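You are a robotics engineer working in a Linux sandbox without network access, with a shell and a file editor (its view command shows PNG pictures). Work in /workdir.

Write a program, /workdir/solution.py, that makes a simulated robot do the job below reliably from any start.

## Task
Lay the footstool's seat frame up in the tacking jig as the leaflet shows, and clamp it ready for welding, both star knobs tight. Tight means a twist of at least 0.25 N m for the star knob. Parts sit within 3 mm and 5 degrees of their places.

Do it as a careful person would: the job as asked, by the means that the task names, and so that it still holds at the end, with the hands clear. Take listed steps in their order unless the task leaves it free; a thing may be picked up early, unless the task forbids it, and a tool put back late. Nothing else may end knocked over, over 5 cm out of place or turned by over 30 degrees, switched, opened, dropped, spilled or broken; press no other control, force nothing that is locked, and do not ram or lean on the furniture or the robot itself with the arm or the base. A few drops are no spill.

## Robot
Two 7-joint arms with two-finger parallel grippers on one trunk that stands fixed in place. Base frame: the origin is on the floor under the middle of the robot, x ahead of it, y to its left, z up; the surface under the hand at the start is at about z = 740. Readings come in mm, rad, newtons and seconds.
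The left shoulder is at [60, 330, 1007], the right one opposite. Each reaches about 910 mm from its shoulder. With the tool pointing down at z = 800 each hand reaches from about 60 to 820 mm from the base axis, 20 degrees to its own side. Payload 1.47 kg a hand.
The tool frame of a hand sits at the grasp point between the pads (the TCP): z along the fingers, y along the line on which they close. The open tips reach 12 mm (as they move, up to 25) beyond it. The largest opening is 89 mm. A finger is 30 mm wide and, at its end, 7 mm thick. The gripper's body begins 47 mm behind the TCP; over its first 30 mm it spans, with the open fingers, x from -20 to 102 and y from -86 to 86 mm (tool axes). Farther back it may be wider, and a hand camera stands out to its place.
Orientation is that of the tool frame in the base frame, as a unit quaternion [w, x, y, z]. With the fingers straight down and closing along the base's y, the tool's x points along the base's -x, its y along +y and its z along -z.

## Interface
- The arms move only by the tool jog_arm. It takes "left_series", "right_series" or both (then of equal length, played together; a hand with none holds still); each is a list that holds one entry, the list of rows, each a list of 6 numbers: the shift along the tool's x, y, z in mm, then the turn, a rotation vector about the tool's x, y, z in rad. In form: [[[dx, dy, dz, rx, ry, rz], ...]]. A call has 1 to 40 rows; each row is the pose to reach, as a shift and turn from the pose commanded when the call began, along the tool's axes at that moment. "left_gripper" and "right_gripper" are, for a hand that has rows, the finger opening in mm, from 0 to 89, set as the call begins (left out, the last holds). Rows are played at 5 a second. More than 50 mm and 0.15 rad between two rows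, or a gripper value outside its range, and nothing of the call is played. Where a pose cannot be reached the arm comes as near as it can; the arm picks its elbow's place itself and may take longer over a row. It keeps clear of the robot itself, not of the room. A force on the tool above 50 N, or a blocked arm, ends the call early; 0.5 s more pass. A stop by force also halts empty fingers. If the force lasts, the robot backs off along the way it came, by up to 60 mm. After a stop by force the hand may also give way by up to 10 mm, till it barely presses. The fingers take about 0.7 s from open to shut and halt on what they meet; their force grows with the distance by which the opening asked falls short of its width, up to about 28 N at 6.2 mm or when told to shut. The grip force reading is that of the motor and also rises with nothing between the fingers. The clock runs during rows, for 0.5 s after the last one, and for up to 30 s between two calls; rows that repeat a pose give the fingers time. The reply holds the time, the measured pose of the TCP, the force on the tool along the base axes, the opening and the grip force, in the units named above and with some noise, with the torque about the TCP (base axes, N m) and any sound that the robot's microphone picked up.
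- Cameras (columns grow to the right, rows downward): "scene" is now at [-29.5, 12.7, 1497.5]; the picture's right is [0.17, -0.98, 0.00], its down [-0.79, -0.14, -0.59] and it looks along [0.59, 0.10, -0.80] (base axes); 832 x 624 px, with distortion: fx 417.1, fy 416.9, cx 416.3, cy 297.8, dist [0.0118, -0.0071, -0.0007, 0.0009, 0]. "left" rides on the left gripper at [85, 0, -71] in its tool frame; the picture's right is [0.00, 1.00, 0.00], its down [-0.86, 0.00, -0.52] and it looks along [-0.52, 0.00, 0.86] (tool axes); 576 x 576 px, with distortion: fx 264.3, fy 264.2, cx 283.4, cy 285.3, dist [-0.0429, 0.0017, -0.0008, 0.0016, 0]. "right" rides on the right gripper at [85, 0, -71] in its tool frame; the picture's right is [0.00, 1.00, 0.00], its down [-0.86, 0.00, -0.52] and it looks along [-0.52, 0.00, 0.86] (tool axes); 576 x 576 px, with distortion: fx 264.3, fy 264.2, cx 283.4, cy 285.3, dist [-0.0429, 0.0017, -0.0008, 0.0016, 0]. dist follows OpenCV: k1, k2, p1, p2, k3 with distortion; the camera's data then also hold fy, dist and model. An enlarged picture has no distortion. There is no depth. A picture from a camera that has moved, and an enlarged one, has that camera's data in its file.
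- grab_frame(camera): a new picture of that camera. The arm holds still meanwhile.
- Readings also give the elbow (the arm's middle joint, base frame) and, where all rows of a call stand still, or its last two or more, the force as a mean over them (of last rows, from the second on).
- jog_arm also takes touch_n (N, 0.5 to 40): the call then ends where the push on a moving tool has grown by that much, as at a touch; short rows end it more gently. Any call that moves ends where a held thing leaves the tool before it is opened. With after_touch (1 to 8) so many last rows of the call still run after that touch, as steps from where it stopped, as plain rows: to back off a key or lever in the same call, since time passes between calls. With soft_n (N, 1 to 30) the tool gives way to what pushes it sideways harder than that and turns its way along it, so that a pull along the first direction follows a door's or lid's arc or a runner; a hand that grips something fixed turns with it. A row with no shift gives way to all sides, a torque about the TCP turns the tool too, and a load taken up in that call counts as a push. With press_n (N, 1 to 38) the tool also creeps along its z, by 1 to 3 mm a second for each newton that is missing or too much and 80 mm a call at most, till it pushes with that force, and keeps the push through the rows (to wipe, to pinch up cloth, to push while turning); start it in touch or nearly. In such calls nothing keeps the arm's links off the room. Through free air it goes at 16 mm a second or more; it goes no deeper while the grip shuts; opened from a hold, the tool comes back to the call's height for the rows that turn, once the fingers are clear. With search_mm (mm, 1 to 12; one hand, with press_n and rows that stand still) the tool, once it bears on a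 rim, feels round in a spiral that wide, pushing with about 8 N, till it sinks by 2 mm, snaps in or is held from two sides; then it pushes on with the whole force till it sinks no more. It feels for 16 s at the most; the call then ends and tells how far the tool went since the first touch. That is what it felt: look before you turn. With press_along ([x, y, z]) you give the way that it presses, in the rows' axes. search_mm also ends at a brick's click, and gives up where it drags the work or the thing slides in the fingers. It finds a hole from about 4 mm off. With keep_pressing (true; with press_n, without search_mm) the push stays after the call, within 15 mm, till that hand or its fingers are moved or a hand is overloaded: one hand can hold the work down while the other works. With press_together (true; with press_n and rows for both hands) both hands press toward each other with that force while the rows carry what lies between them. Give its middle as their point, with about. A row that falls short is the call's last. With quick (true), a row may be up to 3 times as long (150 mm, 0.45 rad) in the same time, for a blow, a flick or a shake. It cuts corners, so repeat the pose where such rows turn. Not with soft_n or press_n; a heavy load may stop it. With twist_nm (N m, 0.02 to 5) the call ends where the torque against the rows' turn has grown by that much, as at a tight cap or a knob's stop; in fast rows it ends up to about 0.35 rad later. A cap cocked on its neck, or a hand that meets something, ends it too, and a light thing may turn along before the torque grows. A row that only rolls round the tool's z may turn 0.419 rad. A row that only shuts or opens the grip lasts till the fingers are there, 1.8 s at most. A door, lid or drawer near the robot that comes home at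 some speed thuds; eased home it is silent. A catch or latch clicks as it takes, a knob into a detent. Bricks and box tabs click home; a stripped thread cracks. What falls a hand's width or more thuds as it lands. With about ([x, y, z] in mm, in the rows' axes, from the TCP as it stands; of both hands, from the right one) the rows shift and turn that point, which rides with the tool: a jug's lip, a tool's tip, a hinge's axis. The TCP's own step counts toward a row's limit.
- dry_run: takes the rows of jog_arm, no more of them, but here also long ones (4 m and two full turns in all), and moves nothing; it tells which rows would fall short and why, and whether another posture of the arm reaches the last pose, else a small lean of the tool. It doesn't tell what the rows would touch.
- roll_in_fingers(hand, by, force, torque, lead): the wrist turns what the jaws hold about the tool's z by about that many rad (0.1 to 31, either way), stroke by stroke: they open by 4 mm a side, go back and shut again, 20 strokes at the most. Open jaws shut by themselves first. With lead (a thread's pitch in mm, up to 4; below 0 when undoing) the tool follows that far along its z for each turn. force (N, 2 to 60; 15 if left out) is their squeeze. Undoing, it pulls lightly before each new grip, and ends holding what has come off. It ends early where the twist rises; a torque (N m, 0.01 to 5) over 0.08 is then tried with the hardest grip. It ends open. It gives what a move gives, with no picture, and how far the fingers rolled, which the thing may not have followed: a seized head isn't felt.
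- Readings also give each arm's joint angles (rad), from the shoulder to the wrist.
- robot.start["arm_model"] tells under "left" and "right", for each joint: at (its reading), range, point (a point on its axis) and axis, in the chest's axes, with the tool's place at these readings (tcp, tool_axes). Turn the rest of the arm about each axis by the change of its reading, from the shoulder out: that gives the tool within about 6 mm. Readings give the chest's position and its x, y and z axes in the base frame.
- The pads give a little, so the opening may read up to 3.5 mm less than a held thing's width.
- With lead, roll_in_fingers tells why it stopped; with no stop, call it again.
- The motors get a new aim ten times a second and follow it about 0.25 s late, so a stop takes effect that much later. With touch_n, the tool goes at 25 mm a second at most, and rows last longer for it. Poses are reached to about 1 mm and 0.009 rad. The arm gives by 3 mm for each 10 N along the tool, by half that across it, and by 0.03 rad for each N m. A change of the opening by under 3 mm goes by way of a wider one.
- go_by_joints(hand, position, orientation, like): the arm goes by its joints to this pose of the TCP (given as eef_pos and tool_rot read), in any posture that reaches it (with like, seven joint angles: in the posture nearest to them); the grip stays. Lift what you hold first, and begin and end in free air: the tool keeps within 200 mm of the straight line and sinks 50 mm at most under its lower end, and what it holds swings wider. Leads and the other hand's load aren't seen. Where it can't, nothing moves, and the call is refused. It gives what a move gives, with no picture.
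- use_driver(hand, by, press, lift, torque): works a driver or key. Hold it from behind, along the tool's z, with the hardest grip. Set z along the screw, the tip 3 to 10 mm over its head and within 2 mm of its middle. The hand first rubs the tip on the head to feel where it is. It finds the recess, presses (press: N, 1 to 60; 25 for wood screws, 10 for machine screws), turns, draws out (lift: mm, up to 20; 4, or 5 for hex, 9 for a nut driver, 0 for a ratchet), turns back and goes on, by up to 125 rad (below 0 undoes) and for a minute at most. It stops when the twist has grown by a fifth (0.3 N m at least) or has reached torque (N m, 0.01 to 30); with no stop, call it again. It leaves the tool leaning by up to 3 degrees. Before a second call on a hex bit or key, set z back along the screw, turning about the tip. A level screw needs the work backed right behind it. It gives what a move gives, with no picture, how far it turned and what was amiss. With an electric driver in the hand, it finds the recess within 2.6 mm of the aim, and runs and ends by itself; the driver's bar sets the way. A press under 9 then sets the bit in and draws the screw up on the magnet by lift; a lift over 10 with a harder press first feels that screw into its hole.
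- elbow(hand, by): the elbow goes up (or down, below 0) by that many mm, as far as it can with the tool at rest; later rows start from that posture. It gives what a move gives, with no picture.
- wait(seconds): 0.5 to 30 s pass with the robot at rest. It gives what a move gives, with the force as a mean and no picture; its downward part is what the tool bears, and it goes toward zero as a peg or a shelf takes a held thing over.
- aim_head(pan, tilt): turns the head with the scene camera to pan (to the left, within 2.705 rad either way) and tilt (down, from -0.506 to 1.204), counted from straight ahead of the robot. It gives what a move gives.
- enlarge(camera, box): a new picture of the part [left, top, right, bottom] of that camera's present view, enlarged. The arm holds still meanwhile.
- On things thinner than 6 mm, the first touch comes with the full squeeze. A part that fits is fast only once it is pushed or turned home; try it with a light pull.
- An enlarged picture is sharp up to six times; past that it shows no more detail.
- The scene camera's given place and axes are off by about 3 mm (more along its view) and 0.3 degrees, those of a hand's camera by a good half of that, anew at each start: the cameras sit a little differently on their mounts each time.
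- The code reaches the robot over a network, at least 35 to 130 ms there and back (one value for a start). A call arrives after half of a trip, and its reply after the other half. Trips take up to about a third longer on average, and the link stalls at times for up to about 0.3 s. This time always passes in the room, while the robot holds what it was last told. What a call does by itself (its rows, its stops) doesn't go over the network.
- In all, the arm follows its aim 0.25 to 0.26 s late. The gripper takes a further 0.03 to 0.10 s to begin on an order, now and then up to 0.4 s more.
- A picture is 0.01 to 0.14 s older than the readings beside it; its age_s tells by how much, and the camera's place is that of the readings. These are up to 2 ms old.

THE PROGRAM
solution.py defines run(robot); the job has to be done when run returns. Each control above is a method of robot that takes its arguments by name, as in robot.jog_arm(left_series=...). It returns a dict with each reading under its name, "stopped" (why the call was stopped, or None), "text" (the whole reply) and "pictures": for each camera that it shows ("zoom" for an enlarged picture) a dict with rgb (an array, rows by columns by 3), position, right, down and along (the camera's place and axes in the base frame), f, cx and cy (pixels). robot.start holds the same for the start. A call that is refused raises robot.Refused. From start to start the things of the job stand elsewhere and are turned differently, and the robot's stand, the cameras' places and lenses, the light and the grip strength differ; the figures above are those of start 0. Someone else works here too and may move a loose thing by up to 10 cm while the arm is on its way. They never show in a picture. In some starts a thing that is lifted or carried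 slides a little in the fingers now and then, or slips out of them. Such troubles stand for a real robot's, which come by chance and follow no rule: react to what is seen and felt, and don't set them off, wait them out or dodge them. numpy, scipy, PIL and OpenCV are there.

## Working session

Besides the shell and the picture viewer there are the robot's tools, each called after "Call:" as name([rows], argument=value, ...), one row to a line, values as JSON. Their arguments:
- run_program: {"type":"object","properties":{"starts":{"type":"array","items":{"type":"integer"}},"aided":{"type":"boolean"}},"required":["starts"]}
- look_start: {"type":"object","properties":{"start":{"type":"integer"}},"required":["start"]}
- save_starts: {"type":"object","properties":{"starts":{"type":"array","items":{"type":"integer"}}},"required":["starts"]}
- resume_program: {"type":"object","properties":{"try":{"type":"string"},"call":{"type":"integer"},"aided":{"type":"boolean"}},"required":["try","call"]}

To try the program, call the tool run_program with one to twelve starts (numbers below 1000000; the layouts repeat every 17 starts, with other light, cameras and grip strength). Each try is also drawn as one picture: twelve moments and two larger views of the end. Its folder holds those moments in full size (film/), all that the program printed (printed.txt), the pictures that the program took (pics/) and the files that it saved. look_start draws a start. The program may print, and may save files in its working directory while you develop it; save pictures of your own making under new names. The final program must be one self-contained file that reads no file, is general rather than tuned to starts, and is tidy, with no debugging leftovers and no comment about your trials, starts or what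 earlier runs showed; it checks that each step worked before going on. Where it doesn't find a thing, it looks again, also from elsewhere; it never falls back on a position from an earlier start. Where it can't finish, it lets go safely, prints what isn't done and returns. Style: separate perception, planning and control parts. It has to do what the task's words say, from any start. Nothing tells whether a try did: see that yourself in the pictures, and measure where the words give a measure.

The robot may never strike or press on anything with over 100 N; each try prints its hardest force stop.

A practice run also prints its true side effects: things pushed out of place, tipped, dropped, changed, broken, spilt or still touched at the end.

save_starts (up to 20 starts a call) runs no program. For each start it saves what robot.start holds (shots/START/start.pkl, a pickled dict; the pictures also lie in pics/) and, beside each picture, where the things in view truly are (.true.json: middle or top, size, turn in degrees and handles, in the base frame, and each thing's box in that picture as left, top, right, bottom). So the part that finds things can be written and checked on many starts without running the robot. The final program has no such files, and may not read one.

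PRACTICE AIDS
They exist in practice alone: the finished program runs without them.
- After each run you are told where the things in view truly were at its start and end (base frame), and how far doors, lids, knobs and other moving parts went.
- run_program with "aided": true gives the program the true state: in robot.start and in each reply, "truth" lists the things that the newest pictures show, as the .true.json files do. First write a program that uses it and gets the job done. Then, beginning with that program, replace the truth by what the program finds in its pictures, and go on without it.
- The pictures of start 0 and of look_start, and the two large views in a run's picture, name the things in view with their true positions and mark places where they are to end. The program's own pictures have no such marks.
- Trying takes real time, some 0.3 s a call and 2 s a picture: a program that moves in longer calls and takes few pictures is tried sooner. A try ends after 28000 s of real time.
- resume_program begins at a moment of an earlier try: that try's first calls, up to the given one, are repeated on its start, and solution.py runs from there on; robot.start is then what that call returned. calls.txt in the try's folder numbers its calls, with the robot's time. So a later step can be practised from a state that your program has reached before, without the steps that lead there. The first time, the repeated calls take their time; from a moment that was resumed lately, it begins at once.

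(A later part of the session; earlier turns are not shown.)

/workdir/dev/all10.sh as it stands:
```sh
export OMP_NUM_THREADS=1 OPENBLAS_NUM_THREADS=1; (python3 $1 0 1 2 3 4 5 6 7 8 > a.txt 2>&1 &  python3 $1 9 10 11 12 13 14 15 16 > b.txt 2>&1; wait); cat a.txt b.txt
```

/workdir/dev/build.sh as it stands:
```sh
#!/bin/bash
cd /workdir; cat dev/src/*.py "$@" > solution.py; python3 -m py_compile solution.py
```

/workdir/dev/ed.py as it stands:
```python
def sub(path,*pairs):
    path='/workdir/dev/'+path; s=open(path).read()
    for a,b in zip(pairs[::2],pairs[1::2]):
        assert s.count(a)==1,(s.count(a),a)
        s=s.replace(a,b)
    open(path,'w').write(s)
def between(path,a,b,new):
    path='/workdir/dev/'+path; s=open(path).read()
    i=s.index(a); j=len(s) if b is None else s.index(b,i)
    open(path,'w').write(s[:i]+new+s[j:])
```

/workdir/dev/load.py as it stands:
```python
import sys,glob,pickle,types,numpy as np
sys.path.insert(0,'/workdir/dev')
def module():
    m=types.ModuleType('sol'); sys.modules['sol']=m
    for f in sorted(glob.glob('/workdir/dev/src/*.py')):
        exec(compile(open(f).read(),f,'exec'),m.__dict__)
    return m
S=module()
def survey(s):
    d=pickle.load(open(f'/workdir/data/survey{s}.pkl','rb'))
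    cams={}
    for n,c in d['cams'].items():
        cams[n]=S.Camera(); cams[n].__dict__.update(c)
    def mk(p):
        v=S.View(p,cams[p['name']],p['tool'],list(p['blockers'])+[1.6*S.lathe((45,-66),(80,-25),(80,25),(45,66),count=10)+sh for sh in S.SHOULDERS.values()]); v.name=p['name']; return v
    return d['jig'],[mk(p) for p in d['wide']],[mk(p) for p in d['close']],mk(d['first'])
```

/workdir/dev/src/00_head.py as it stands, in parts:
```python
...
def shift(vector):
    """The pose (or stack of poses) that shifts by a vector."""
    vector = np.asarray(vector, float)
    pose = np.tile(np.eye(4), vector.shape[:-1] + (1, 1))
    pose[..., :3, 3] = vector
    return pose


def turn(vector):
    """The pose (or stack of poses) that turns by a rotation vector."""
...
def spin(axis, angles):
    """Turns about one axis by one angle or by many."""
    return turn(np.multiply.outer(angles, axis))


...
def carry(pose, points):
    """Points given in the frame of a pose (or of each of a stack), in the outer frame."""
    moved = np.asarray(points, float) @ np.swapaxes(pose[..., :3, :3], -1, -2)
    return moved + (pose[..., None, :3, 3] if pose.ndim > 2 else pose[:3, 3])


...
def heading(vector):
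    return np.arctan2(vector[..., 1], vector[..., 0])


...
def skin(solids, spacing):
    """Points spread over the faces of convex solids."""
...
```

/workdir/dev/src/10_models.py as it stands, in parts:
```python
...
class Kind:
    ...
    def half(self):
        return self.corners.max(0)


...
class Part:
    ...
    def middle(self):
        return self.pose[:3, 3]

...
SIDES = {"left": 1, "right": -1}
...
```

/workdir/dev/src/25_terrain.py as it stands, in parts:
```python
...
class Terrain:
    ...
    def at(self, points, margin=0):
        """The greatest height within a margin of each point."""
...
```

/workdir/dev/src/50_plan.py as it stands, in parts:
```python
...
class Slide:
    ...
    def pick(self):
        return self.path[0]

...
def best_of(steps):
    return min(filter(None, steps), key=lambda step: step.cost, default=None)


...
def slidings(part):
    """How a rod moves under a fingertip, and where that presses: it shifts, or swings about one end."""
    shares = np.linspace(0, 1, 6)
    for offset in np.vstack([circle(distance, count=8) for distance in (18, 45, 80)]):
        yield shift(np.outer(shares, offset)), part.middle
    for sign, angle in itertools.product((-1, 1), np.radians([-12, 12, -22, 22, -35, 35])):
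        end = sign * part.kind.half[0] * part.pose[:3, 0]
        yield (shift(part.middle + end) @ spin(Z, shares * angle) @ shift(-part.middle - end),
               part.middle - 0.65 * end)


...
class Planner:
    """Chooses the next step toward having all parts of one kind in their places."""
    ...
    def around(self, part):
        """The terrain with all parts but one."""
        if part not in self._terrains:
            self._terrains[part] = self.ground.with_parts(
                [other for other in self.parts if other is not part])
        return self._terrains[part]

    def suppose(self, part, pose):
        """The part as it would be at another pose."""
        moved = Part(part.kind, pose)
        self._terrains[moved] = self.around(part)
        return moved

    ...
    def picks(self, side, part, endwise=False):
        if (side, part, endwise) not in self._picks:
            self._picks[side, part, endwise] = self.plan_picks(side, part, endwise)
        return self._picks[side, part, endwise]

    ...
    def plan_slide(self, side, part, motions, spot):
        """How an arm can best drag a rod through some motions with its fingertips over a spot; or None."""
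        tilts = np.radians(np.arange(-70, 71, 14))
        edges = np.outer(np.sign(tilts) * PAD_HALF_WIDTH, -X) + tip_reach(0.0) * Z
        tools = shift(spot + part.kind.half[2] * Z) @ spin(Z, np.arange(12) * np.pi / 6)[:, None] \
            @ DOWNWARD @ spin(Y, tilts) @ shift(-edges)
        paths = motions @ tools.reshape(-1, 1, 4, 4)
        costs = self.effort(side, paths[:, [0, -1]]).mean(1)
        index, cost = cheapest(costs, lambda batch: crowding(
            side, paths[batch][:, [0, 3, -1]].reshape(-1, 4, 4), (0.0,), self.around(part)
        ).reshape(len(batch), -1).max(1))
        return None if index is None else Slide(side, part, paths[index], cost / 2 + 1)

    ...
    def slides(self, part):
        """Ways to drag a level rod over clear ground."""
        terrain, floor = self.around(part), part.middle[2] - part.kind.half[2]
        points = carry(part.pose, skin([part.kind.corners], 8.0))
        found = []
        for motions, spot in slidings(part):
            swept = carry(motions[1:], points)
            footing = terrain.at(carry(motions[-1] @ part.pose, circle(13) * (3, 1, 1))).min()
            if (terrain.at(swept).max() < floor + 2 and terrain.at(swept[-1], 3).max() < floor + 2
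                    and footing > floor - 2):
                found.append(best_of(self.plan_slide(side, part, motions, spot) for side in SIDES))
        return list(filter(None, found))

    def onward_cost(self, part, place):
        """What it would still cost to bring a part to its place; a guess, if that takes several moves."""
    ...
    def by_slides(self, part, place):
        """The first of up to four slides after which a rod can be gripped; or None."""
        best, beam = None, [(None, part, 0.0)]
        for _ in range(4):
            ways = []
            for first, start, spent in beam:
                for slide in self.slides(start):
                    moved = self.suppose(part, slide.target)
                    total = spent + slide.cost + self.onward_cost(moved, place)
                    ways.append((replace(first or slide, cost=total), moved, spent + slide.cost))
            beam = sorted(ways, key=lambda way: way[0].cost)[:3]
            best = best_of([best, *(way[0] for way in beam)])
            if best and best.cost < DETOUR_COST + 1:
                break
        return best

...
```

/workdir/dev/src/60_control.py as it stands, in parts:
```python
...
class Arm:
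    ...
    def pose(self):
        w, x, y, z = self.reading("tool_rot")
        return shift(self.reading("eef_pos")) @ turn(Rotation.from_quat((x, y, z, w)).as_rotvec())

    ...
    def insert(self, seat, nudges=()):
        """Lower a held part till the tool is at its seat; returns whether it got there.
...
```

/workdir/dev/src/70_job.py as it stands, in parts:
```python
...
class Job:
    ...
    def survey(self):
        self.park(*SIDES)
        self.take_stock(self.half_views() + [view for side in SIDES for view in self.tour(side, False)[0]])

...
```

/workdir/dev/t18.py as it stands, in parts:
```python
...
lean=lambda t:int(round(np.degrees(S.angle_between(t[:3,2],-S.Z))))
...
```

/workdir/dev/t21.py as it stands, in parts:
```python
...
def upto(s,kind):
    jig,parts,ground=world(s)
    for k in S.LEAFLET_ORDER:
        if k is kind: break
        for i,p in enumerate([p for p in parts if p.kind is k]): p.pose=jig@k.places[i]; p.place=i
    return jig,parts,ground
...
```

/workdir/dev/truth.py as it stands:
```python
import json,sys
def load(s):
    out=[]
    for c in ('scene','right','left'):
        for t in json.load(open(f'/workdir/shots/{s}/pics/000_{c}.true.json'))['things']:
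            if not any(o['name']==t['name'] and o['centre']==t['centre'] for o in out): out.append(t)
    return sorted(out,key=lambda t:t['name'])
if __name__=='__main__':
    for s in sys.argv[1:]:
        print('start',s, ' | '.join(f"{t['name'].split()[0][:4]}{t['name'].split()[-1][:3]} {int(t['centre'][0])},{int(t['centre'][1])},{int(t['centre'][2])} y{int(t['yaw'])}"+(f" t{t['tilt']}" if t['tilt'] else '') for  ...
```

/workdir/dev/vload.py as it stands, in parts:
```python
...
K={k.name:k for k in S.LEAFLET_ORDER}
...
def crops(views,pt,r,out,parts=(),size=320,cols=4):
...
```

```bash
cd /workdir && cat dev/src/70_job.py; cat dev/t18.py dev/t21.py dev/t10.py
```

```text
# =============================================================================
# The job
# =============================================================================

BOARD_VIEWS = (((-60, 400, -20), 0.0, 0.35), ((60, 380, -20), 1.3, 0.1), ((60, 330, -20), -1.5, 0.15))
JIG_VIEWS = ((-2.4, 0.0), (-1.3, 0.55), (-0.3, 0.1), (0.0, 0.6), (1.3, 0.05))     # (yaw, tilt), left hand
HEAD_AIMS = ((0.0, 0.9), (0.5, 0.9), (-0.5, 0.9), (0.0, 0.6))                       # (pan, tilt)
# How high over its place a part first meets something.
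ENTRY = {PIN: 8.0, LONG_TUBE: 36.0, SHORT_TUBE: 20.0, THIN_TUBE: 20.0, SOCKET: 20.0, BAR: 26.0, KNOB: 14.0}
THREAD_START = 7.5      # how high over its place a knob's thread takes
TIGHT = 0.45            # N m
MAX_SETBACKS = 20
MAX_STEPS = 80


def shortfall(parts):
    """How many of each kind are lacking among some parts."""
    return {kind: count for kind in LEAFLET_ORDER
            if (count := len(kind.places) - sum(part.kind is kind for part in parts)) > 0}


class Job:
    """Holds what is known about the bench and works through the leaflet."""

    def __init__(self, rig):
        self.rig = rig
        self.jig = self.ground = None
        self.parts = []
        self.tight = set()      # the places of the knobs that are tight
        self.carried = None     # the move whose part is in a hand
        self.setbacks = 0
        self.failures = []      # tool poses with which a step went wrong

    def goal(self, kind, place):
        return self.jig @ kind.places[place]

    def terrain(self, without=None):
        return self.ground.with_parts([part for part in self.parts if part is not without])

    # ---- getting about

    def go(self, arm, tool, grip=None, cargo=None):
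        """Take a hand, and the part in it, to a pose by a clear way."""
        points = np.zeros((0, 3)) if cargo is None else carry(cargo.held, skin([cargo.part.kind.corners], 8.0))
        stations = plan_route(arm.side, arm.aim, tool, round(max(arm.opening, grip or 0)),
                              points, self.terrain(cargo and cargo.part))
        if stations is None:
            raise Trouble(f"there is no clear way for the {arm.side} hand")
        arm.travel(*stations, grip=grip)

    def park(self, *sides):
        for side in sides:
            arm, tool = self.rig.arms[side], parking_pose(side)
            if np.linalg.norm((arm.aim - tool)[:3, 3]) > 5:
                self.go(arm, tool)

    # ---- looking round

    def tour(self, side, close):
        """Wide views of one half of the board from a hand's camera; on request also close ones of the plate."""
        arm, sign, wide, near = self.rig.arms[side], SIDES[side], [], []
        plate = carry(self.jig, box_corners(-PLATE * (1.05, 0.95, 0), PLATE * (1.05, 0.95, 0)))
        veer = (0.0, 0.35, -0.35)[self.setbacks % 3]       # each new look is from somewhere else
        for target, yaw, tilt in BOARD_VIEWS:
            target = carry(self.jig, np.multiply(target, (1, sign, 1)))
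            tool = overview_pose(side, target, (yaw + veer) * sign, tilt, 400)
            if tool is not None:
                arm.travel(tool, grip=MAX_OPENING)
                wide.append(self.rig.look(side))
        for index, (yaw, tilt) in enumerate(JIG_VIEWS):
            tool = overview_pose(side, self.jig[:3, 3], (yaw + veer) * sign, tilt, 320)
            if tool is not None and (close or index in (0, 2)):
                arm.travel(tool)
                near += [self.rig.look(side, plate)] if close else []
                wide += [self.rig.look(side)] if index in (0, 2) else []
        arm.travel(parking_pose(side))
        near += [self.rig.look(side, plate)] if close else []
        return wide, near

    def ring_views(self, side):
        """Views of a ring from as near as a held part will be."""
        arm, sign, views = self.rig.arms[side], SIDES[side], []
        hole = carry(self.jig, HOLES[0] * (1, -sign, 1))
        for yaw in (0.3, -1.3):
            tools = viewing_poses(hole, sign * yaw + np.linspace(-0.4, 0.4, 5), (0.0, 0.2, 0.4), [165], (0.2,))
            costs = strain(side, tools) + crowding(side, tools, (MAX_OPENING,), self.terrain())
            if np.isfinite(costs.min()):
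                self.go(arm, tools[costs.argmin()])
                views.append(self.rig.look(side, hole + box_corners((-30, -30, 0), (30, 30, 0))))
        self.park(side)
        return views

    def half_views(self):
        return [self.rig.look("scene", carry(self.jig, box_corners((-270, -40 * sign, -26), (300, 570 * sign, 0))))
                for sign in SIDES.values()]

    def set_up(self):
        """Find the jig, calibrate the cameras on it, and find the parts."""
        rig = self.rig
        for side, arm in rig.arms.items():
            arm.take_posture(parking_pose(side))
        if self.setbacks:
            rig.aim_head(*HEAD_AIMS[self.setbacks % len(HEAD_AIMS) - 1])
        self.jig, self.parts = find_jig(rig.look("scene")), []
        if self.jig is None:
            raise Trouble("the jig is not in sight")
        plate = carry(self.jig, box_corners(-PLATE * (1.05, 0.95, 0), PLATE * (1.05, 0.95, 0)))
        close, wide = [rig.look("scene", plate)], self.half_views()
        balance_colours(rig.cameras["scene"], close, self.jig)
        for side in SIDES:
            far, near = self.tour(side, close=True)
            balance_colours(rig.cameras[side], near, self.jig)
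            fit_base_error(rig.cameras[side], far + near)
            wide, close = wide + far, close + near
        self.align(close)
        self.take_stock(wide)
        self.align(close + [view for side in SIDES for view in self.ring_views(side)])

    def align(self, views):
        for view in views:
            view.refresh()
        result = calibrate(views, self.jig)
        if result is None or result[1] > 0.6:
            raise Trouble("the jig's rings could not be made out")
        self.jig = result[0]

    def take_stock(self, views):
        """Bring the list of parts and the map of the bench up to date."""
        for view in views:
            view.refresh()
        grid = work_area(self.jig, 1.0)
        fixtures = [bench := find_bench(views, self.jig)] + [carry(self.jig, solid) for solid in JIG_SOLIDS]
        bare = Terrain(grid, np.zeros(grid.shape, np.float32)).with_solids(fixtures)
        kept, doubtful = [], []
        for part in self.parts:
            around = bare.with_parts([other for other in self.parts if other is not part])
            if part.place is None:
                seen = relocate(part, views, around)
                kept += [seen] if seen.match > GOOD_MATCH else []
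            elif part.kind is KNOB:
                seen = locate_on_stud(replace(part, pose=self.goal(KNOB, part.place)), views, around)
                kept += [seen] if seen.match > 0.35 or part.place in self.tight else []
            elif self.is_seated(seen := locate_in_jig(part, self.without_rings(part, views), around)):
                kept.append(part)
            elif seen.match > 0.1:
                doubtful.append(part)
        kept += find_parts(shortfall(kept), views, bare, work_area(self.jig, 2.5), kept)
        for part in kept:
            places = [place for place in range(len(part.kind.places)) if self.is_seated(replace(part, place=place))]
            if part.place is None and places:
                part.place, part.pose = places[0], self.goal(part.kind, places[0])
        for part in doubtful:
            if part.kind in shortfall(kept) and not any(overlap(part, other) for other in kept):
                kept.append(part)
        self.parts = kept
        self.ground = Terrain(grid, find_clutter(views, self.jig, bench, self.parts)).with_solids(fixtures)

    def survey(self):
        self.park(*SIDES)
        self.take_stock(self.half_views() + [view for side in SIDES for view in self.tour(side, False)[0]])

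    def is_seated(self, seen):
        offset, angle = misplacement(seen, self.goal(seen.kind, seen.place))
        return seen.match > 0.35 and offset < 2.7 and angle < np.radians(4)

    def watch(self, part, *cameras):
        """Close views of a part; for a pin, without the rings that share its colour."""
        return self.without_rings(part, [self.rig.look_at(name, part) for name in cameras])

    def without_rings(self, part, views):
        rings = [carry(self.jig, hole + circle(RING_RADIUS + 1.5)) for hole in HOLES]
        return [view.ignoring(rings) for view in views] if part.kind is PIN else views

    # ---- handling one part

    def approach(self, arm, part, tool, opening):
        """Hover over a part and see where exactly it lies; returns the correction to its pose."""
        self.go(arm, shift(HOVER * Z) @ tool, opening)
        views, terrain = [], self.terrain(part)
        for cameras in ([arm.side], ["scene", *(side for side in SIDES if side != arm.side)]):
            views += self.watch(part, *cameras)
            seen = relocate(part, views, terrain)
            offset, angle = misplacement(seen, part.pose)
            if seen.match > 0.5 and offset < 3.5 and angle < 0.15:
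                correction, part.pose = seen.pose @ inverse(part.pose), seen.pose
                arm.trim(shift(HOVER * Z) @ correction @ tool)
                return correction
        raise Trouble(f"a {part.kind.name} is not where it was")

    def drag(self, arm, slide):
        part = slide.part
        path = self.approach(arm, part, slide.pick, 0.0) @ slide.path
        if not arm.feel(shift(-3 * Z) @ path[0], 2.0, gently=10) or arm.pose[2, 3] > path[0, 2, 3] + 3:
            raise Trouble(f"the fingertips did not land on a {part.kind.name}")
        rows = [arm.aim] * 4 + [row for a, b in zip(path, path[1:]) for row in glide(arm.side, a, b, 4.0)]
        arm.press(rows, 12.0)
        arm.travel(shift(HOVER * Z) @ arm.aim, step=15.0)
        part.pose = slide.target
        self.survey()

    def grip(self, arm, move):
        """Close the fingers on a part."""
        kind = move.part.kind
        move.pick = self.approach(arm, move.part, move.pick, move.opening) @ move.pick
        if arm.feel(move.pick, 3.0) and arm.pose[2, 3] > move.pick[2, 3] + 1.5:
            raise Trouble(f"the fingers touched something on the way to a {kind.name}")
        arm.set_grip(0.0)
        if not arm.holds(move.width):
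            raise Trouble(f"the fingers missed a {kind.name}")

    def lift(self, arm, move):
        self.carried, move.part.place = move, None
        move.held = inverse(arm.pose) @ move.pick @ move.held
        arm.travel(shift(HOVER * Z) @ move.pick, step=15.0)

    def check_hold(self, arm, move):
        """See how the part now sits in the fingers."""
        kind = move.part.kind
        if not arm.holds(move.width):
            raise Trouble(f"a {kind.name} slipped in the fingers")
        guess = Part(kind, arm.pose @ move.held)
        views = self.watch(guess, *SIDES, *["scene"] * kind.is_rod)
        move.held = inverse(arm.pose) @ locate_in_hand(guess, arm.pose, views, self.terrain(move.part)).pose

    def set_down(self, arm, move):
        """Lower the held part till it rests on the board."""
        self.check_hold(arm, move)
        arm.travel(shift(HOVER / 2 * Z) @ move.release, step=15.0)
        arm.feel(shift(-4 * Z) @ move.release, 3.0, gently=12)
        if arm.pose[2, 3] > move.release[2, 3] + 8:
            raise Trouble(f"something lies where a {move.part.kind.name} was to be set down")

    def put_in(self, arm, move):
        """Lower the held part into its place; a knob, as far as it goes without turning."""
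        kind = move.part.kind
        nudges = np.outer((-1, 1), self.jig[:3, 0]) if kind in (SHORT_TUBE, THIN_TUBE) else ()
        for _ in range(3):
            self.check_hold(arm, move)
            start = shift((ENTRY[kind] + 6) * Z) @ move.release
            arm.travel(shift((arm.aim - start)[2, 3] * Z) @ start, step=15.0)
            if not arm.feel(start, 3.0):
                arm.trim(start)
                if arm.insert(shift((kind is KNOB) * THREAD_START * Z) @ move.release, nudges):
                    return
            arm.travel(shift((start[2, 3] + 20 - arm.aim[2, 3]) * Z) @ arm.aim, step=15.0)
        raise Trouble(f"a {kind.name} would not go into its place")

    def tighten(self, arm, move):
        """Run the knob down its stud till the twist rises."""
        left = 2 * np.pi * (THREAD_START / THREAD_PITCH + 5)
        while left > 1:
            rolled, met = arm.screw(min(left, 31.0), TIGHT)
            left -= max(rolled, 3.0)
            if met:
                self.tight.add(move.place)
                return
        raise Trouble("a star knob does not come tight")

    def let_go(self, arm, move):
        if arm.opening < move.width + 2 * RELEASE_GAP:
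            arm.set_grip(move.width + 2 * RELEASE_GAP)
        self.carried = None
        arm.travel(shift(HOVER * Z) @ arm.aim, step=15.0)

    def carry_out(self, move):
        arm, part = self.rig.arms[move.side], move.part
        self.park(*(side for side in SIDES if side != move.side))
        if isinstance(move, Slide):
            return self.drag(arm, move)
        self.grip(arm, move)
        if not (part.kind is KNOB and part.place is not None):      # a knob on its stud stays there
            self.lift(arm, move)
            self.go(arm, shift(HOVER * Z) @ move.release, cargo=move)
            (self.set_down if move.place is None else self.put_in)(arm, move)
        part.place = move.place
        part.pose = move.target if move.place is None else self.goal(part.kind, move.place)
        if part.kind is KNOB and move.place is not None:
            self.carried = None
            self.tighten(arm, move)
        self.let_go(arm, move)
        views = self.watch(part, *SIDES)
        if move.place is None:
            part.pose = relocate(part, views, self.terrain(part)).pose
        elif not self.is_seated(locate_in_jig(part, views, self.terrain(part))):
            raise Trouble(f"a {part.kind.name} does not seem to sit in its place")

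    def back_off(self):
        """Put a held part back where it came from, and lift the hands clear."""
        move, self.carried = self.carried, None
        if move and (arm := self.rig.arms[move.side]).opening > 5:
            self.failures.append(move.release)
            rest = move.part.pose @ inverse(move.held)
            with contextlib.suppress(Trouble):
                self.go(arm, shift(HOVER * Z) @ rest, cargo=move)
            arm.feel(shift((rest[2, 3] - 2 - arm.aim[2, 3]) * Z) @ arm.aim, 3.0, gently=12)
            arm.set_grip(arm.opening + 2 * RELEASE_GAP + 1)
        for arm in self.rig.arms.values():
            if arm.pose[2, 3] < PLATE_Z + 100:
                if arm.reading("finger_force") > 10 and arm.opening > 2:
                    arm.set_grip(arm.opening + 8)
                arm.travel(shift(HOVER * Z) @ arm.aim, step=15.0)

    # ---- the whole

    def missing(self):
        """The kinds of which not all are in place, in the leaflet's order."""
        return list(shortfall([part for part in self.parts if part.place is not None
                               and (part.kind is not KNOB or part.place in self.tight)]))

    def next_move(self):
        kind, planner = self.missing()[0], Planner(self.jig, self.ground, self.parts, self.failures)
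        slack = [part for part in self.parts if part.kind is kind is KNOB
                 and part.place is not None and part.place not in self.tight]
        move = planner.move(slack[0], slack[0].pose, slack[0].place) if slack else planner.next_move(kind)
        if move is None:
            raise Trouble(f"no {kind.name} can be brought to its place")
        return move

    def recover(self):
        self.back_off()
        self.survey()

    def work(self):
        """Take one step after the other; after a setback, look at everything anew."""
        look_round = self.set_up
        for _ in range(MAX_STEPS):
            move = None
            try:
                if look_round:
                    look_round()
                    look_round = None
                if not self.missing():
                    return
                self.carry_out(move := self.next_move())
            except Trouble as trouble:
                self.failures += [move.pick] if move else []
                self.setbacks += 1
                if self.setbacks > MAX_SETBACKS:
                    raise
                print(f"Looking again, as {trouble}.")
                look_round = look_round or self.recover
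        raise Trouble("the work does not come to an end")


def run(robot):
    job = Job(Rig(robot))
    try:
        job.work()
        job.survey()
    except Trouble as trouble:
        print(f"Stopped, as {trouble}.")
        with contextlib.suppress(Trouble):
            job.back_off()
    if job.missing():
        print(f"Not done: {', '.join(kind.name + 's' for kind in job.missing())}.")
    else:
        print("The frame is laid up and clamped.")
from dbg import *
import time,os
ROUTES=os.environ.get('ROUTES')
K={k.name:k for k in S.LEAFLET_ORDER}
def world(s):
    jig,h,bench=pickle.load(open(f'/workdir/data/terr{s}.pkl','rb'))
    parts=[S.Part(K[n],p,m) for n,p,m in pickle.load(open(f'/workdir/data/parts{s}.pkl','rb'))]
    return jig,parts,S.Terrain(S.work_area(jig,1.0),h.astype(np.float32))
lean=lambda t:int(round(np.degrees(S.angle_between(t[:3,2],-S.Z))))
if __name__=='__main__':
  for s in map(int,sys.argv[1:]):
    jig,parts,ground=world(s); t0=time.time(); out=[]
    for kind in S.LEAFLET_ORDER:
        for it in range(12):
            loose=[p for p in parts if p.kind is kind and p.place is None]
            if not loose: break
            m=S.Planner(jig,ground,parts).next_move(kind)
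            if m is None:
                out.append(f'**FAIL {kind.name} {[p.middle.round().tolist() for p in loose]}**')
                free=[i for i in range(len(kind.places)) if i not in [p.place for p in parts if p.kind is kind]]
                for p,i in zip(loose,free): p.pose=jig@kind.places[i]; p.place=i
                break
            nm=kind.name.split()[0 if 'tube' in kind.name else 1]
            if isinstance(m,S.Slide):
                mo=m.path[-1]@S.inverse(m.path[0]); out.append(f'{nm} slide {((mo@m.part.pose)[:2,3]-m.part.middle[:2]).round()} {np.degrees(S.rotation_vector(mo)[2]):.0f}deg {m.side[0]} c{m.cost:.1f} {lean(m.path[0])}'); m.part.pose=mo@m.part.pose; continue
            rel=m.target@S.inverse(m.held)
            if m.cost>4 or m.place is None: out.append(f"{nm}{'L' if m.part.attitude!='upright' else ''}>{m.place}{'L' if abs(m.target[2,2])<.5 else ''} {m.side[0]} c{m.cost:.1f} {lean(m.pick)}/{lean(rel)}")
            ter=ground.with_parts([p for p in parts if p is not m.part]); up=S.shift(S.HOVER*S.Z)
            for nm2,a,b,o,c in (('in',S.parking_pose(m.side),up@m.pick,m.opening,np.zeros((0,3))),('carry',up@m.pick,up@rel,m.width,S.carry(m.held,S.skin([kind.corners],8.))),('out',up@rel,S.parking_pose(m.side),m.width+5,np.zeros((0,3)))):
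                if ROUTES and S.plan_route(m.side,a,b,round(o),c,ter) is None: out.append(f'**NOROUTE {nm} {nm2}**')
            m.part.pose=m.target if m.place is None else jig@kind.places[m.place]; m.part.place=m.place
    print(s,f'{time.time()-t0:.0f}s',' | '.join(out),flush=True)
from t18 import *
import cv2
np.set_printoptions(precision=1,suppress=True,linewidth=150)
def upto(s,kind):
    jig,parts,ground=world(s)
    for k in S.LEAFLET_ORDER:
        if k is kind: break
        for i,p in enumerate([p for p in parts if p.kind is k]): p.pose=jig@k.places[i]; p.place=i
    return jig,parts,ground
def hmap(t,name,c=None,r=200):
    im=cv2.applyColorMap(np.clip((t.heights-730)*3,0,255).astype(np.uint8),cv2.COLORMAP_TURBO)
    if c is not None:
        i,j=t.grid.cells(np.array(c)).astype(int); im=np.pad(im,((r,r),(r,r),(0,0)))[i:i+2*r,j:j+2*r]
    return im[::-1,::-1]
if __name__=='__main__':
  ims=[]
  for s,kind,c in ((4,S.THIN_TUBE,(223,-387)),(4,S.BAR,(443,434)),(13,S.BAR,(915,-396))):
    jig,parts,ground=upto(s,kind); pl=S.Planner(jig,ground,parts)
    p=min([p for p in parts if p.kind is kind],key=lambda p:np.linalg.norm(p.middle[:2]-c))
    ims.append(hmap(ground.with_parts(parts),'',c))
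    print(s,kind.name,[pl.picks(sd,p).costs.min(initial=99) for sd in S.SIDES])
    R=[]
    for sl in pl.slides(p):
        q=pl.suppose(p,sl.target); R.append((pl.onward_cost(q,0),sl.cost,*q.middle[:2],np.degrees(S.heading(q.pose[:3,0])),lean(sl.pick),*[pl.picks(sd,q).costs.min(initial=99) for sd in S.SIDES]))
    print(np.array(sorted(R))[:8])
  cv2.imwrite('/tmp/a.png',np.hstack(ims))
from load import *
import truth,time,cv2
def run(s,verbose=False):
    jig,wide,close,first=survey(s)
    t0=time.time()
    bench=S.find_bench(wide,jig)
    g=S.work_area(jig,1.0)
    ter=S.Terrain(g,np.zeros(g.shape,np.float32)).with_solids([bench]+[S.carry(jig,x) for x in S.JIG_SOLIDS])
    cands=found=S.find_parts({k:len(k.places) for k in S.LEAFLET_ORDER},wide,ter,S.work_area(jig,2.5))
    T=truth.load(s); errs=[]; used=set(); msg=''
    for t in T:
        c=[p for p in found if p.kind.name in t['name']]
        p=min(c,key=lambda p:np.linalg.norm(p.middle-t['centre'])) if c else None
        e=p.middle-t['centre'] if p else np.full(3,99)
        if np.abs(e).max()>1.5: msg+=f"\n   BAD {t['name']} {t['centre']} t{t['tilt']} {e.round(1)}"
        else: errs.append(e); used.add(id(p))
    rest=[f"{p.kind.name[-4:]}{'L' if p.is_lying else ''} {p.middle.round().astype(int)} {p.match:.2f}" for p in found if id(p) not in used]
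    rej=[p for p in cands if not any(S.overlap(p,q) and q.kind is p.kind and q.is_lying==p.is_lying for q in found)]
    w=min(found,key=lambda p:p.match)
    print(s,len(found),f'{time.time()-t0:.0f}s n{len(cands)} std',np.std(errs,0).round(2),f'worst {w.kind.name} {w.match:.2f} thin {[round(p.match,2) for p in found if p.kind is S.THIN_TUBE]} d {max(min(np.linalg.norm(p.middle-q[1][:3,3]) for q in pickle.load(open(f"/workdir/data/old/parts{s}.pkl","rb"))) for p in found):.1f}',msg,flush=True)
    pickle.dump([(p.kind.name,p.pose,p.match) for p in found],open(f'/workdir/data/parts{s}.pkl','wb'))
    return (bench[:,:2]-jig[:2,3]).round()
if __name__=='__main__':
  for s in map(int,sys.argv[1:]): b=run(s)
```

```bash
cd /workdir/dev && cat dbg.py load.py | head -70; bash build.sh dev/log.py; sed -i 's/p.is_lying else/p.attitude!="upright" else/; s/q.is_lying==p.is_lying/q.attitude==p.attitude/' t10.py; time python3 t21.py
```

```text
from load import *
import cv2
def draw(part,views,terrain=None,reach=1.5,size=420,pad=14):
    ims=[]
    for v in views:
        px=v.project(S.carry(part.pose,part.kind.corners)); sc=v.pixels_per_mm(part.middle)
        lo,hi=px.min(0)-pad*sc,px.max(0)+pad*sc; w=(hi-lo).max(); o=(lo+hi)/2-w/2; k=size/w
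        if (hi<0).any() or (lo>v.size).any() or not .3<sc<25: continue
        im=cv2.warpAffine(np.clip(v.colour*1.3,0,255).astype(np.uint8),np.array([[k,0,-k*o[0]],[0,k,-k*o[1]]]),(size,size),flags=cv2.INTER_CUBIC)
        e=S.find_edges(v,part,reach,terrain)
        if e is not None:
            for p,q,s in zip((v.project(e.points)-o)*k,(v.project(e.points+e.planes*e.gaps[:,None])-o)*k,e.strength):
                cv2.circle(im,tuple(np.round(q).astype(int)),1,(int(255*(1-s)),int(255*s),0),-1)
                cv2.circle(im,tuple(np.round(p).astype(int)),0,(255,255,255),-1)
        ims.append(im)
    return ims
def save(ims,cols=4,name='/workdir/dev/m.png'):
    ims=list(ims)
    while len(ims)%cols: ims.append(ims[0]*0)
    cv2.imwrite(name,np.vstack([np.hstack(ims[i:i+cols]) for i in range(0,len(ims),cols)])[...,::-1])
def terrain_of(jig,wide):
    g=S.work_area(jig,1.0)
    return S.Terrain(g,np.zeros(g.shape,np.float32)).with_solids([S.find_bench(wide,jig)]+[S.carry(jig,x) for x in S.JIG_SOLIDS])
import sys,glob,pickle,types,numpy as np
sys.path.insert(0,'/workdir/dev')
def module():
    m=types.ModuleType('sol'); sys.modules['sol']=m
    for f in sorted(glob.glob('/workdir/dev/src/*.py')):
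        exec(compile(open(f).read(),f,'exec'),m.__dict__)
    return m
S=module()
def survey(s):
    d=pickle.load(open(f'/workdir/data/survey{s}.pkl','rb'))
    cams={}
    for n,c in d['cams'].items():
        cams[n]=S.Camera(); cams[n].__dict__.update(c)
    def mk(p):
        v=S.View(p,cams[p['name']],p['tool'],list(p['blockers'])+[1.6*S.lathe((45,-66),(80,-25),(80,25),(45,66),count=10)+sh for sh in S.SHOULDERS.values()]); v.name=p['name']; return v
    return d['jig'],[mk(p) for p in d['wide']],[mk(p) for p in d['close']],mk(d['first'])
4 thin tube [np.float64(99.0), np.float64(7.139159930361458)]
[[   3.4    1.7  222.9 -430.4   95.9   56.    99.     1.8]
 [  12.7    1.8  222.9 -403.4   95.9   56.    99.     2.7]]
4 clamp bar [np.float64(99.0), np.float64(99.0)]
[[  6.6   1.1 456.2 446.3  -2.3  28.    3.9  99. ]
 [ 13.9   1.1 443.4 451.6  -2.3  28.    3.9  99. ]
 [ 14.1   1.1 430.7 446.3  -2.3  14.    4.1  99. ]
 [107.8   1.5 438.1 468.3  19.7  42.   99.   99. ]
 [108.4   1.  442.2 452.8   9.7  14.   99.   99. ]
 [109.1   1.1 411.6 465.4  -2.3  28.   99.   99. ]
 [116.4   1.3 443.4 478.6  -2.3  42.   99.   99. ]
 [120.4   1.1 475.2 465.4  -2.3  28.   99.   99. ]]
13 clamp bar [np.float64(99.0), np.float64(99.0)]
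[[ 243.9    1.8  897.1 -387.7   58.6   42.    99.    99. ]
 [ 248.3    2.2  869.5 -395.9   70.6   56.    99.    99. ]
 [ 249.1    2.1  882.7 -364.1   70.6   56.    99.    99. ]
 [ 250.7    2.4  857.9 -452.5   70.6   56.    99.    99. ]
 [ 254.1    2.3  882.7 -427.8   70.6   56.    99.    99. ]
 [ 254.7    2.3  896.5 -395.9   70.6   56.    99.    99. ]
 [ 255.     2.3  901.8 -383.2   70.6   56.    99.    99. ]
 [ 256.9    2.4  901.8 -408.7   70.6   56.    99.    99. ]]
real	0m2.021s
user	0m1.831s
sys	0m0.217s
```

Call:
look_start(start=13)

```text
time_s: 0.0
left_eef_pos: [428.3, 175.2, 1024.7]
left_tool_rot: [0.0, 0.0, 1.0, 0.0]
left_contact_force: [0.0, -0.9, 0.4]
left_wrist_torque: [0.0, 0.01, 0.01]
left_gripper_width: 88.8
left_finger_force: 0.2
left_joint angles: [0.684, -0.274, -0.253, 2.149, -0.072, 1.258, -2.681]
left_elbow: [45.8, 359.9, 1302.8]
right_eef_pos: [437.6, -151.0, 1061.2]
right_tool_rot: [0.001, 0.0, 1.0, 0.0]
right_contact_force: [0.0, 0.7, -0.3]
right_wrist_torque: [-0.02, 0.02, -0.01]
right_gripper_width: 88.7
right_finger_force: 0.1
right_joint angles: [1.506, -0.368, -0.895, 1.983, -0.29, 1.401, -2.445]
right_elbow: [97.2, -405.7, 1292.5]
chest position: [0.1, 0.1, 1007.1]
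chest axes: [[1.0, 0.0004, 0.0], [-0.0004, 1.0, 0.0], [0.0, 0.0, 1.0]]
head pan, tilt: [-0.024, 0.888]
pictures: runs/016_start13/pics/000_scene.png, runs/016_start13/pics/000_right.png, runs/016_start13/pics/000_left.png
```

View /workdir/runs/016_start13/pics/000_scene.png

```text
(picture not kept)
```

View /tmp/a.png

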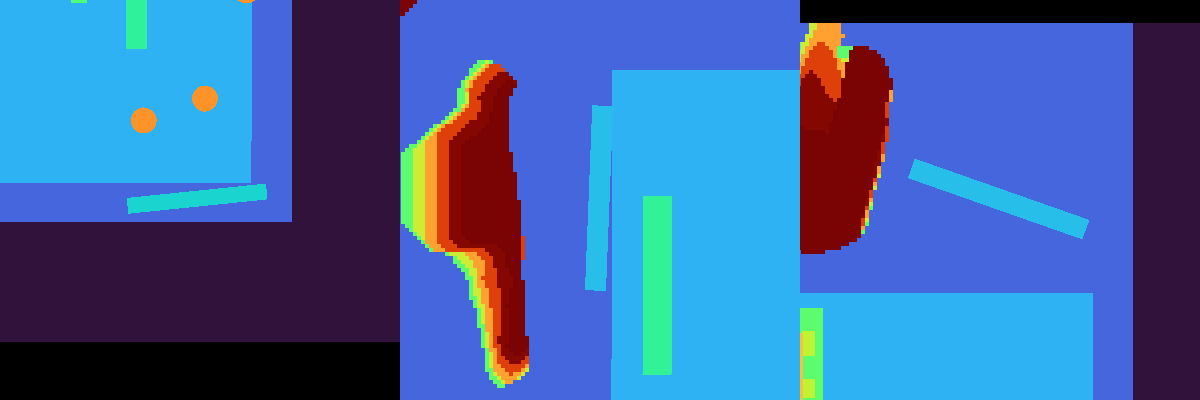

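```bash
cd /workdir/dev && cat > /tmp/e.py <<'EOF'
import sys; sys.path.insert(0,'/workdir/dev')
from ed import *
sub('src/50_plan.py',
'''    for sign, angle in itertools.product((-1, 1), np.radians([-12, 12, -22, 22, -35, 35])):
        end = sign * part.kind.half[0] * part.pose[:3, 0]
        yield (shift(part.middle + end) @ spin(Z, shares * angle) @ shift(-part.middle - end),
               part.middle - 0.65 * end)
''',
'''    for sign, angle in itertools.product((-1, 1), np.radians([-9, 9, -17, 17, -30, 30])):
        end = sign * part.kind.half[0] * part.pose[:3, 0]
        swing = shift(part.middle + end) @ spin(Z, shares * angle) @ shift(-part.middle - end)
        for lever in (0.65, 0.3):
            yield swing, part.middle - lever * end
''',
'''            beam = sorted(ways, key=lambda way: way[0].cost)[:3]
''',
'''            ways.sort(key=lambda way: -way[0].cost)
            by_yaw = {round(heading(way[1].pose[:3, 0]) / 0.1): way for way in ways}
            beam = sorted(by_yaw.values(), key=lambda way: way[0].cost)[:4]
''')
EOF
python3 /tmp/e.py; time python3 t18.py 13 8 4
```

```text
13 17s long>1 r c4.3 40/40 | thin slide [  0. -11.] 9deg r c3.7 0 | **FAIL clamp bar [[915.0, -396.0, 746.0]]**
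8 52s pinL>NoneL l c6.1 15/15 | bar slide [-27.   4.] -17deg r c8.7 42 | bar slide [ 41. -25.] -30deg r c7.4 56 | bar slide [-57. -57.] -0deg r c5.3 42 | knobL>NoneL l c5.3 15/15 | knobL>None r c2.2 45/45
4 11s thin slide [  0. -45.] 0deg r c5.1 56 | bar slide [13. 13.] 0deg l c7.8 28 | bar>0 l c6.6 30/30
real	1m20.159s
user	1m17.610s
sys	0m1.197s
```

```bash
cd /workdir/dev && cat > t22.py <<'EOF'
from t21 import *
jig,parts,ground=upto(13,S.BAR); pl=S.Planner(jig,ground,parts)
part=min([p for p in parts if p.kind is S.BAR],key=lambda p:np.linalg.norm(p.middle[:2]-(915,-396)))
yaw=lambda q:np.degrees(S.heading(q.pose[:3,0]))
# pickable map
for y in (60,55,50,45,40,35):
    row=[]
    for x,yy in ((880,-380),(890,-380),(900,-380),(910,-380),(920,-380),(900,-340),(900,-420),(900,-450)):
        q=pl.suppose(part,S.shift((x,yy,746))@S.turn(np.radians(y)*S.Z))
        row.append(min(pl.picks('right',q).costs.min(initial=99),99))
    print(y,np.array(row))
beam=[(None,part,0.)]
for d in range(4):
    ways=[]
    for first,start,spent in beam:
        for sl in pl.slides(start):
            m=pl.suppose(part,sl.target); tot=spent+sl.cost+pl.onward_cost(m,0)
            ways.append((S.replace(first or sl,cost=tot),m,spent+sl.cost))
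    ways.sort(key=lambda w:-w[0].cost)
    by={round(S.heading(w[1].pose[:3,0])/0.1):w for w in ways}
    beam=sorted(by.values(),key=lambda w:w[0].cost)[:4]
    print(d,[(round(w[0].cost,1),*w[1].middle[:2].round().tolist(),round(yaw(w[1]))) for w in beam])
EOF
python3 t22.py | sed 's/np.float64//g'
```

```text
60 [99. 99. 99. 99. 99. 99. 99. 99.]
55 [99. 99. 99. 99. 99. 99. 99. 99.]
50 [ 8.3  9.  99.  99.  99.   8.5 99.  99. ]
45 [ 6.   6.6  7.5  8.6 99.   6.5 99.  99. ]
40 [5.3 5.8 6.2 6.8 7.6 5.8 7.  8. ]
35 [5.  5.2 5.6 6.  6.5 5.3 6.  6.2]
0 [((239.7), 890.0, -383.0, 54), ((249.5), 901.0, -390.0, 62), ((250.5), 870.0, -396.0, 71)]
1 [((240.1), 889.0, -382.0, 53), ((245.8), 878.0, -376.0, 63), ((249.6), 866.0, -371.0, 71), ((256.3), 856.0, -392.0, 80)]
2 [((240.6), 889.0, -364.0, 53), ((246.2), 877.0, -374.0, 62), ((249.9), 865.0, -369.0, 70), ((251.7), 865.0, -370.0, 72)]
3 [((243.6), 889.0, -382.0, 53), ((245.8), 889.0, -382.0, 55), ((247.4), 878.0, -375.0, 61), ((252.1), 864.0, -369.0, 71)]
```

```bash
cd /workdir/dev && cat > t22.py <<'EOF'
from t21 import *
jig,parts,ground=upto(13,S.BAR); pl=S.Planner(jig,ground,parts)
part=min([p for p in parts if p.kind is S.BAR],key=lambda p:np.linalg.norm(p.middle[:2]-(915,-396)))
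yaw=lambda q:np.degrees(S.heading(q.pose[:3,0]))
q=pl.suppose(part,S.shift((890,-383,746))@S.turn(np.radians(54)*S.Z))
for x in (890,900,910,920,930,940):
    s=pl.plan_slide('right',q,np.tile(np.eye(4),(6,1,1)),np.array((x,-370,746.)))
    print(x,s and (round(s.cost,1),lean(s.pick),s.pick[:3,0].round(2),s.pick[:3,2].round(2)))
ter=pl.around(q); pts=S.carry(q.pose,S.skin([q.kind.corners],8.))
for mo,spot in list(S.slidings(q))[24:]:
    sw=S.carry(mo[1:],pts); m=S.Part(q.kind,mo[-1]@q.pose)
    s=pl.plan_slide('right',q,mo,spot)
    print(m.middle,round(yaw(m)),spot,ter.at(sw).max(),ter.at(sw[-1],3).max(),s and round(s.cost,1))
EOF
python3 t22.py | sed 's/np.float64//g'
```

```text
890 ((1.7), 56, array([0.5, 0.3, 0.8]), array([ 0.7,  0.4, -0.6]))
900 ((2.0), 56, array([0.5, 0.3, 0.8]), array([ 0.7,  0.4, -0.6]))
910 ((2.2), 56, array([ 0.5, -0.3,  0.8]), array([ 0.7, -0.4, -0.6]))
920 None
930 None
940 None
[ 901.  -392.4  746. ] 45 [ 925.1 -334.6  746. ] 740.0 740.0 None
[ 901.  -392.4  746. ] 45 [ 906.2 -360.7  746. ] 740.0 740.0 None
[ 877.7 -375.5  746. ] 63 [ 925.1 -334.6  746. ] 740.0 740.0 None
[ 877.7 -375.5  746. ] 63 [ 906.2 -360.7  746. ] 740.0 740.0 2.1
[ 909.4 -402.1  746. ] 37 [ 925.1 -334.6  746. ] 740.0 740.0 None
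[ 909.4 -402.1  746. ] 37 [ 906.2 -360.7  746. ] 740.0 740.0 None
[ 865.9 -370.4  746. ] 71 [ 925.1 -334.6  746. ] 740.0 740.0 None
[ 865.9 -370.4  746. ] 71 [ 906.2 -360.7  746. ] 740.0 740.0 2.1
[ 920. -420.  746.] 24 [ 925.1 -334.6  746. ] 740.0 740.0 None
[ 920. -420.  746.] 24 [ 906.2 -360.7  746. ] 740.0 740.0 None
[ 845.5 -365.9  746. ] 84 [ 925.1 -334.6  746. ] 740.0 740.0 None
[ 845.5 -365.9  746. ] 84 [ 906.2 -360.7  746. ] 740.0 740.0 None
[ 879.  -373.6  746. ] 45 [ 854.9 -431.4  746. ] 750.0 750.0 1.3
[ 879.  -373.6  746. ] 45 [ 873.8 -405.3  746. ] 750.0 750.0 1.5
[ 902.3 -390.5  746. ] 63 [ 854.9 -431.4  746. ] 740.0 740.0 1.9
[ 902.3 -390.5  746. ] 63 [ 873.8 -405.3  746. ] 740.0 740.0 1.9
[ 870.6 -363.9  746. ] 37 [ 854.9 -431.4  746. ] 750.0 750.0 1.3
[ 870.6 -363.9  746. ] 37 [ 873.8 -405.3  746. ] 750.0 750.0 1.5
[ 914.1 -395.6  746. ] 71 [ 854.9 -431.4  746. ] 740.0 740.0 2.1
[ 914.1 -395.6  746. ] 71 [ 873.8 -405.3  746. ] 740.0 740.0 2.1
[ 860. -346.  746.] 24 [ 854.9 -431.4  746. ] 750.0 750.0 1.3
[ 860. -346.  746.] 24 [ 873.8 -405.3  746. ] 750.0 750.0 1.6
[ 934.5 -400.1  746. ] 84 [ 854.9 -431.4  746. ] 740.0 740.0 None
[ 934.5 -400.1  746. ] 84 [ 873.8 -405.3  746. ] 740.0 740.0 None
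```

```bash
cd /workdir/dev && cat > /tmp/e.py <<'EOF'
import sys; sys.path.insert(0,'/workdir/dev')
from ed import *
sub('src/50_plan.py',
'''    """How a rod moves under a fingertip, and where that presses: it shifts, or swings about one end."""
''','''    """How a rod moves under a fingertip, and where that may press: it shifts, or swings about one end."""
''',
'''        yield shift(np.outer(shares, offset)), part.middle
''','''        yield shift(np.outer(shares, offset)), [part.middle]
''',
'''        swing = shift(part.middle + end) @ spin(Z, shares * angle) @ shift(-part.middle - end)
        for lever in (0.65, 0.3):
            yield swing, part.middle - lever * end
''',
'''        yield (shift(part.middle + end) @ spin(Z, shares * angle) @ shift(-part.middle - end),
               [part.middle - lever * end for lever in (0.65, 0.3, 0.0)])
''',
'''        for motions, spot in slidings(part):
''','''        for motions, spots in slidings(part):
''',
'''                found.append(best_of(self.plan_slide(side, part, motions, spot) for side in SIDES))
''','''                ways = (best_of(self.plan_slide(side, part, motions, spot) for side in SIDES) for spot in spots)
                found.append(next(filter(None, ways), None))
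''',
'np.radians(np.arange(-70, 71, 14))','np.radians([0, -15, 15, -30, 30, -43, 43, -54, 54, -62, 62])')
EOF
python3 /tmp/e.py; time python3 t18.py 13 8 4
```

```text
13 15s long>1 r c4.3 40/40 | thin slide [  0. -11.] 9deg r c3.7 0 | bar slide [-24.  13.] -17deg r c20.5 43 | bar slide [ 19. -19.] -17deg r c18.7 43 | bar>None r c9.5 60/60
8 36s pinL>NoneL l c6.1 15/15 | bar slide [-27.   4.] -17deg r c8.7 30 | bar slide [ 41. -25.] -30deg r c7.4 54 | bar slide [-57. -57.] 0deg r c5.3 43 | knobL>NoneL l c5.3 15/15 | knobL>None r c2.2 45/45
4 9s thin slide [  0. -45.] -0deg r c5.0 30 | bar slide [13. 13.] 0deg l c7.7 15 | bar>0 l c6.6 30/30
real	1m1.135s
user	1m0.312s
sys	0m0.382s
```

```bash
cd /workdir/dev && time bash all10.sh t10.py
```

```text
0 19 10s n19 std [0.24 0.27 0.21] worst short tube 0.84 thin [1.0, 0.99, 0.92] d 0.5 
1 19 11s n19 std [0.34 0.29 0.34] worst leg socket 0.82 thin [1.0, 1.0, 1.0] d 10.0 
2 19 10s n19 std [0.39 0.37 0.34] worst leg socket 0.85 thin [0.99, 0.98, 0.98] d 0.5 
3 19 11s n19 std [0.61 0.32 0.38] worst star knob 0.87 thin [1.0, 0.99, 0.99] d 0.5 
4 19 11s n19 std [0.54 0.47 0.18] worst leg socket 0.84 thin [1.0, 1.0, 0.97] d 1.0 
   BAD thin tube [223.0, -387.0, 747.0] t0 [-0.1  1.5  0.5]
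5 19 11s n19 std [0.16 0.18 0.26] worst leg socket 0.92 thin [1.0, 1.0, 0.98] d 0.3 
6 19 10s n19 std [0.6  0.24 0.2 ] worst leg socket 0.74 thin [1.0, 0.99, 0.99] d 0.4 
7 19 9s n19 std [0.2  0.22 0.3 ] worst leg socket 0.81 thin [1.0, 1.0, 0.95] d 0.4 
8 19 9s n19 std [0.44 0.35 0.22] worst star knob 0.88 thin [1.0, 1.0, 1.0] d 0.6 
9 19 10s n19 std [0.29 0.32 0.21] worst star knob 0.90 thin [1.0, 0.99, 0.95] d 0.8 
10 19 10s n19 std [0.13 0.2  0.21] worst leg socket 0.83 thin [1.0, 1.0, 0.99] d 0.9 
11 19 10s n19 std [0.35 0.28 0.19] worst star knob 0.79 thin [1.0, 1.0, 0.99] d 0.4 
12 19 10s n19 std [0.21 0.18 0.23] worst leg socket 0.87 thin [1.0, 0.99, 0.99] d 0.2 
13 19 11s n19 std [0.24 0.35 0.21] worst leg socket 0.89 thin [1.0, 1.0, 0.99] d 0.9 
14 19 11s n19 std [0.33 0.3  0.22] worst leg socket 0.87 thin [1.0, 1.0, 0.99] d 0.4 
15 19 10s n19 std [0.3  0.2  0.21] worst short tube 0.82 thin [1.0, 1.0, 1.0] d 0.5 
16 19 9s n19 std [0.43 0.2  0.22] worst leg socket 0.92 thin [1.0, 1.0, 1.0] d 0.5 
real	1m32.443s
user	2m48.201s
sys	0m0.972s
```

```bash
cd /workdir/dev && time ROUTES=1 bash all10.sh t18.py; cat vload.py
```

```text
0 34s 
1 68s pinL>NoneL l c3.4 5/5 | bar>None l c4.3 0/0 | knobL>None l c11.4 0/0 | knobL>NoneL l c7.5 70/20 | knobL>None r c2.2 35/55
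2 58s socketL>None r c2.4 40/50
3 57s knobL>NoneL r c5.4 10/10 | knobL>None r c2.1 45/45
4 34s thin slide [  0. -45.] -0deg r c5.0 30 | bar slide [13. 13.] 0deg l c7.7 15 | bar>0 l c6.6 30/30
5 39s 
6 42s pinL>NoneL l c4.0 15/15
7 29s 
8 63s pinL>NoneL l c5.8 15/15 | bar slide [-27.   4.] -17deg r c8.7 30 | bar slide [ 41. -25.] -30deg r c7.4 54 | bar slide [-57. -57.] 0deg r c5.3 43 | knobL>NoneL l c5.3 15/15 | knobL>None r c2.2 45/45
9 37s thin>None r c3.4 0/0 | knob>None r c1.0 20/20 | knob>None l c1.9 0/0
10 57s long>1 r c5.5 40/40 | knobL>NoneL l c5.1 5/5 | knobL>None l c2.2 45/45 | knob>None r c2.2 30/30
11 67s knobL>NoneL l c5.2 5/5 | knobL>None l c2.1 45/45
12 30s long>1 r c4.1 30/30 | socketL>2 r c4.6 55/35
13 47s long>1 r c4.3 40/40 | thin slide [  0. -11.] 9deg r c3.7 0 | bar slide [-24.  13.] -17deg r c20.5 43 | bar slide [ 19. -19.] -17deg r c18.7 43 | bar>None r c9.5 60/60
14 42s pinL>NoneL l c2.8 10/10 | pinL>NoneL l c7.9 25/25
15 37s 
16 38s pinL>NoneL l c4.2 15/15
from dbg import *
import pickle,cv2,numpy as np
K={k.name:k for k in S.LEAFLET_ORDER}
def vload(path):
    d=pickle.load(open(path,'rb')); cams={}
    for n,c in d['cams'].items():
        cams[n]=S.Camera(); cams[n].__dict__.update(c)
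    vs=[]
    for p in d['views']:
        p=dict(p); p['rgb']=cv2.imdecode(p['rgb'],1); v=S.View(p,cams[p['name']],p['tool'],p['blockers']); v.name=p['name']; vs.append(v)
    d['views']=vs; d['parts']=[S.Part(K[n],p,1.0,pl) for n,p,pl in d['parts']]
    return d
def crops(views,pt,r,out,parts=(),size=320,cols=4):
    ims=[]
    for v in views:
        c=v.project(np.asarray(pt,float)); sc=v.pixels_per_mm(np.asarray(pt,float))
        if (c<0).any() or (c>v.size).any(): continue
        w=2*r*sc; k=size/w; o=c-w/2
        im=cv2.warpAffine(np.clip(v.colour*1.3,0,255).astype(np.uint8),np.array([[k,0,-k*o[0]],[0,k,-k*o[1]]]),(size,size),flags=cv2.INTER_CUBIC)
        for p in parts:
            for q in (v.project(S.outline(v,p,2.0)[0])-o)*k: cv2.circle(im,tuple(np.round(q).astype(int)),0,(0,255,0),-1)
        cv2.putText(im,f'{v.name} {sc:.1f}',(3,14),0,.5,(255,255,0),1); ims.append(im)
    while len(ims)%cols: ims.append(np.zeros_like(ims[0]))
    cv2.imwrite(out,np.vstack([np.hstack(ims[i:i+cols]) for i in range(0,len(ims),cols)])[...,::-1])
real	7m6.168s
user	12m47.205s
sys	0m5.296s
```

```bash
cd /workdir/dev && cat > t23.py <<'EOF'
from vload import *
jig,wide,close,first=survey(1)
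new=[S.Part(K[n],p,m) for n,p,m in pickle.load(open('/workdir/data/parts1.pkl','rb')) if n=='star knob']
old=[S.Part(K[n],p,m) for n,p,m in pickle.load(open('/workdir/data/old/parts1.pkl','rb')) if n=='star knob']
for p in new+old: print(p.middle.round(1),p.pose[:3,2].round(2),round(p.match,2))
p=[p for p in new if p.attitude!='upright'][0]
crops(wide,p.middle,45,'/tmp/a.png',[p],300,4)
EOF
python3 t23.py
```

```text
[ 601.9 -175.9  765. ] [0. 0. 1.] 0.99
[379.3 408.6 765. ] [ 0. -0. -1.] 0.86
[ 601.9 -175.9  765. ] [0. 0. 1.] 0.99
[379.5 408.5 755. ] [ 0. -0.  1.] 0.81
```

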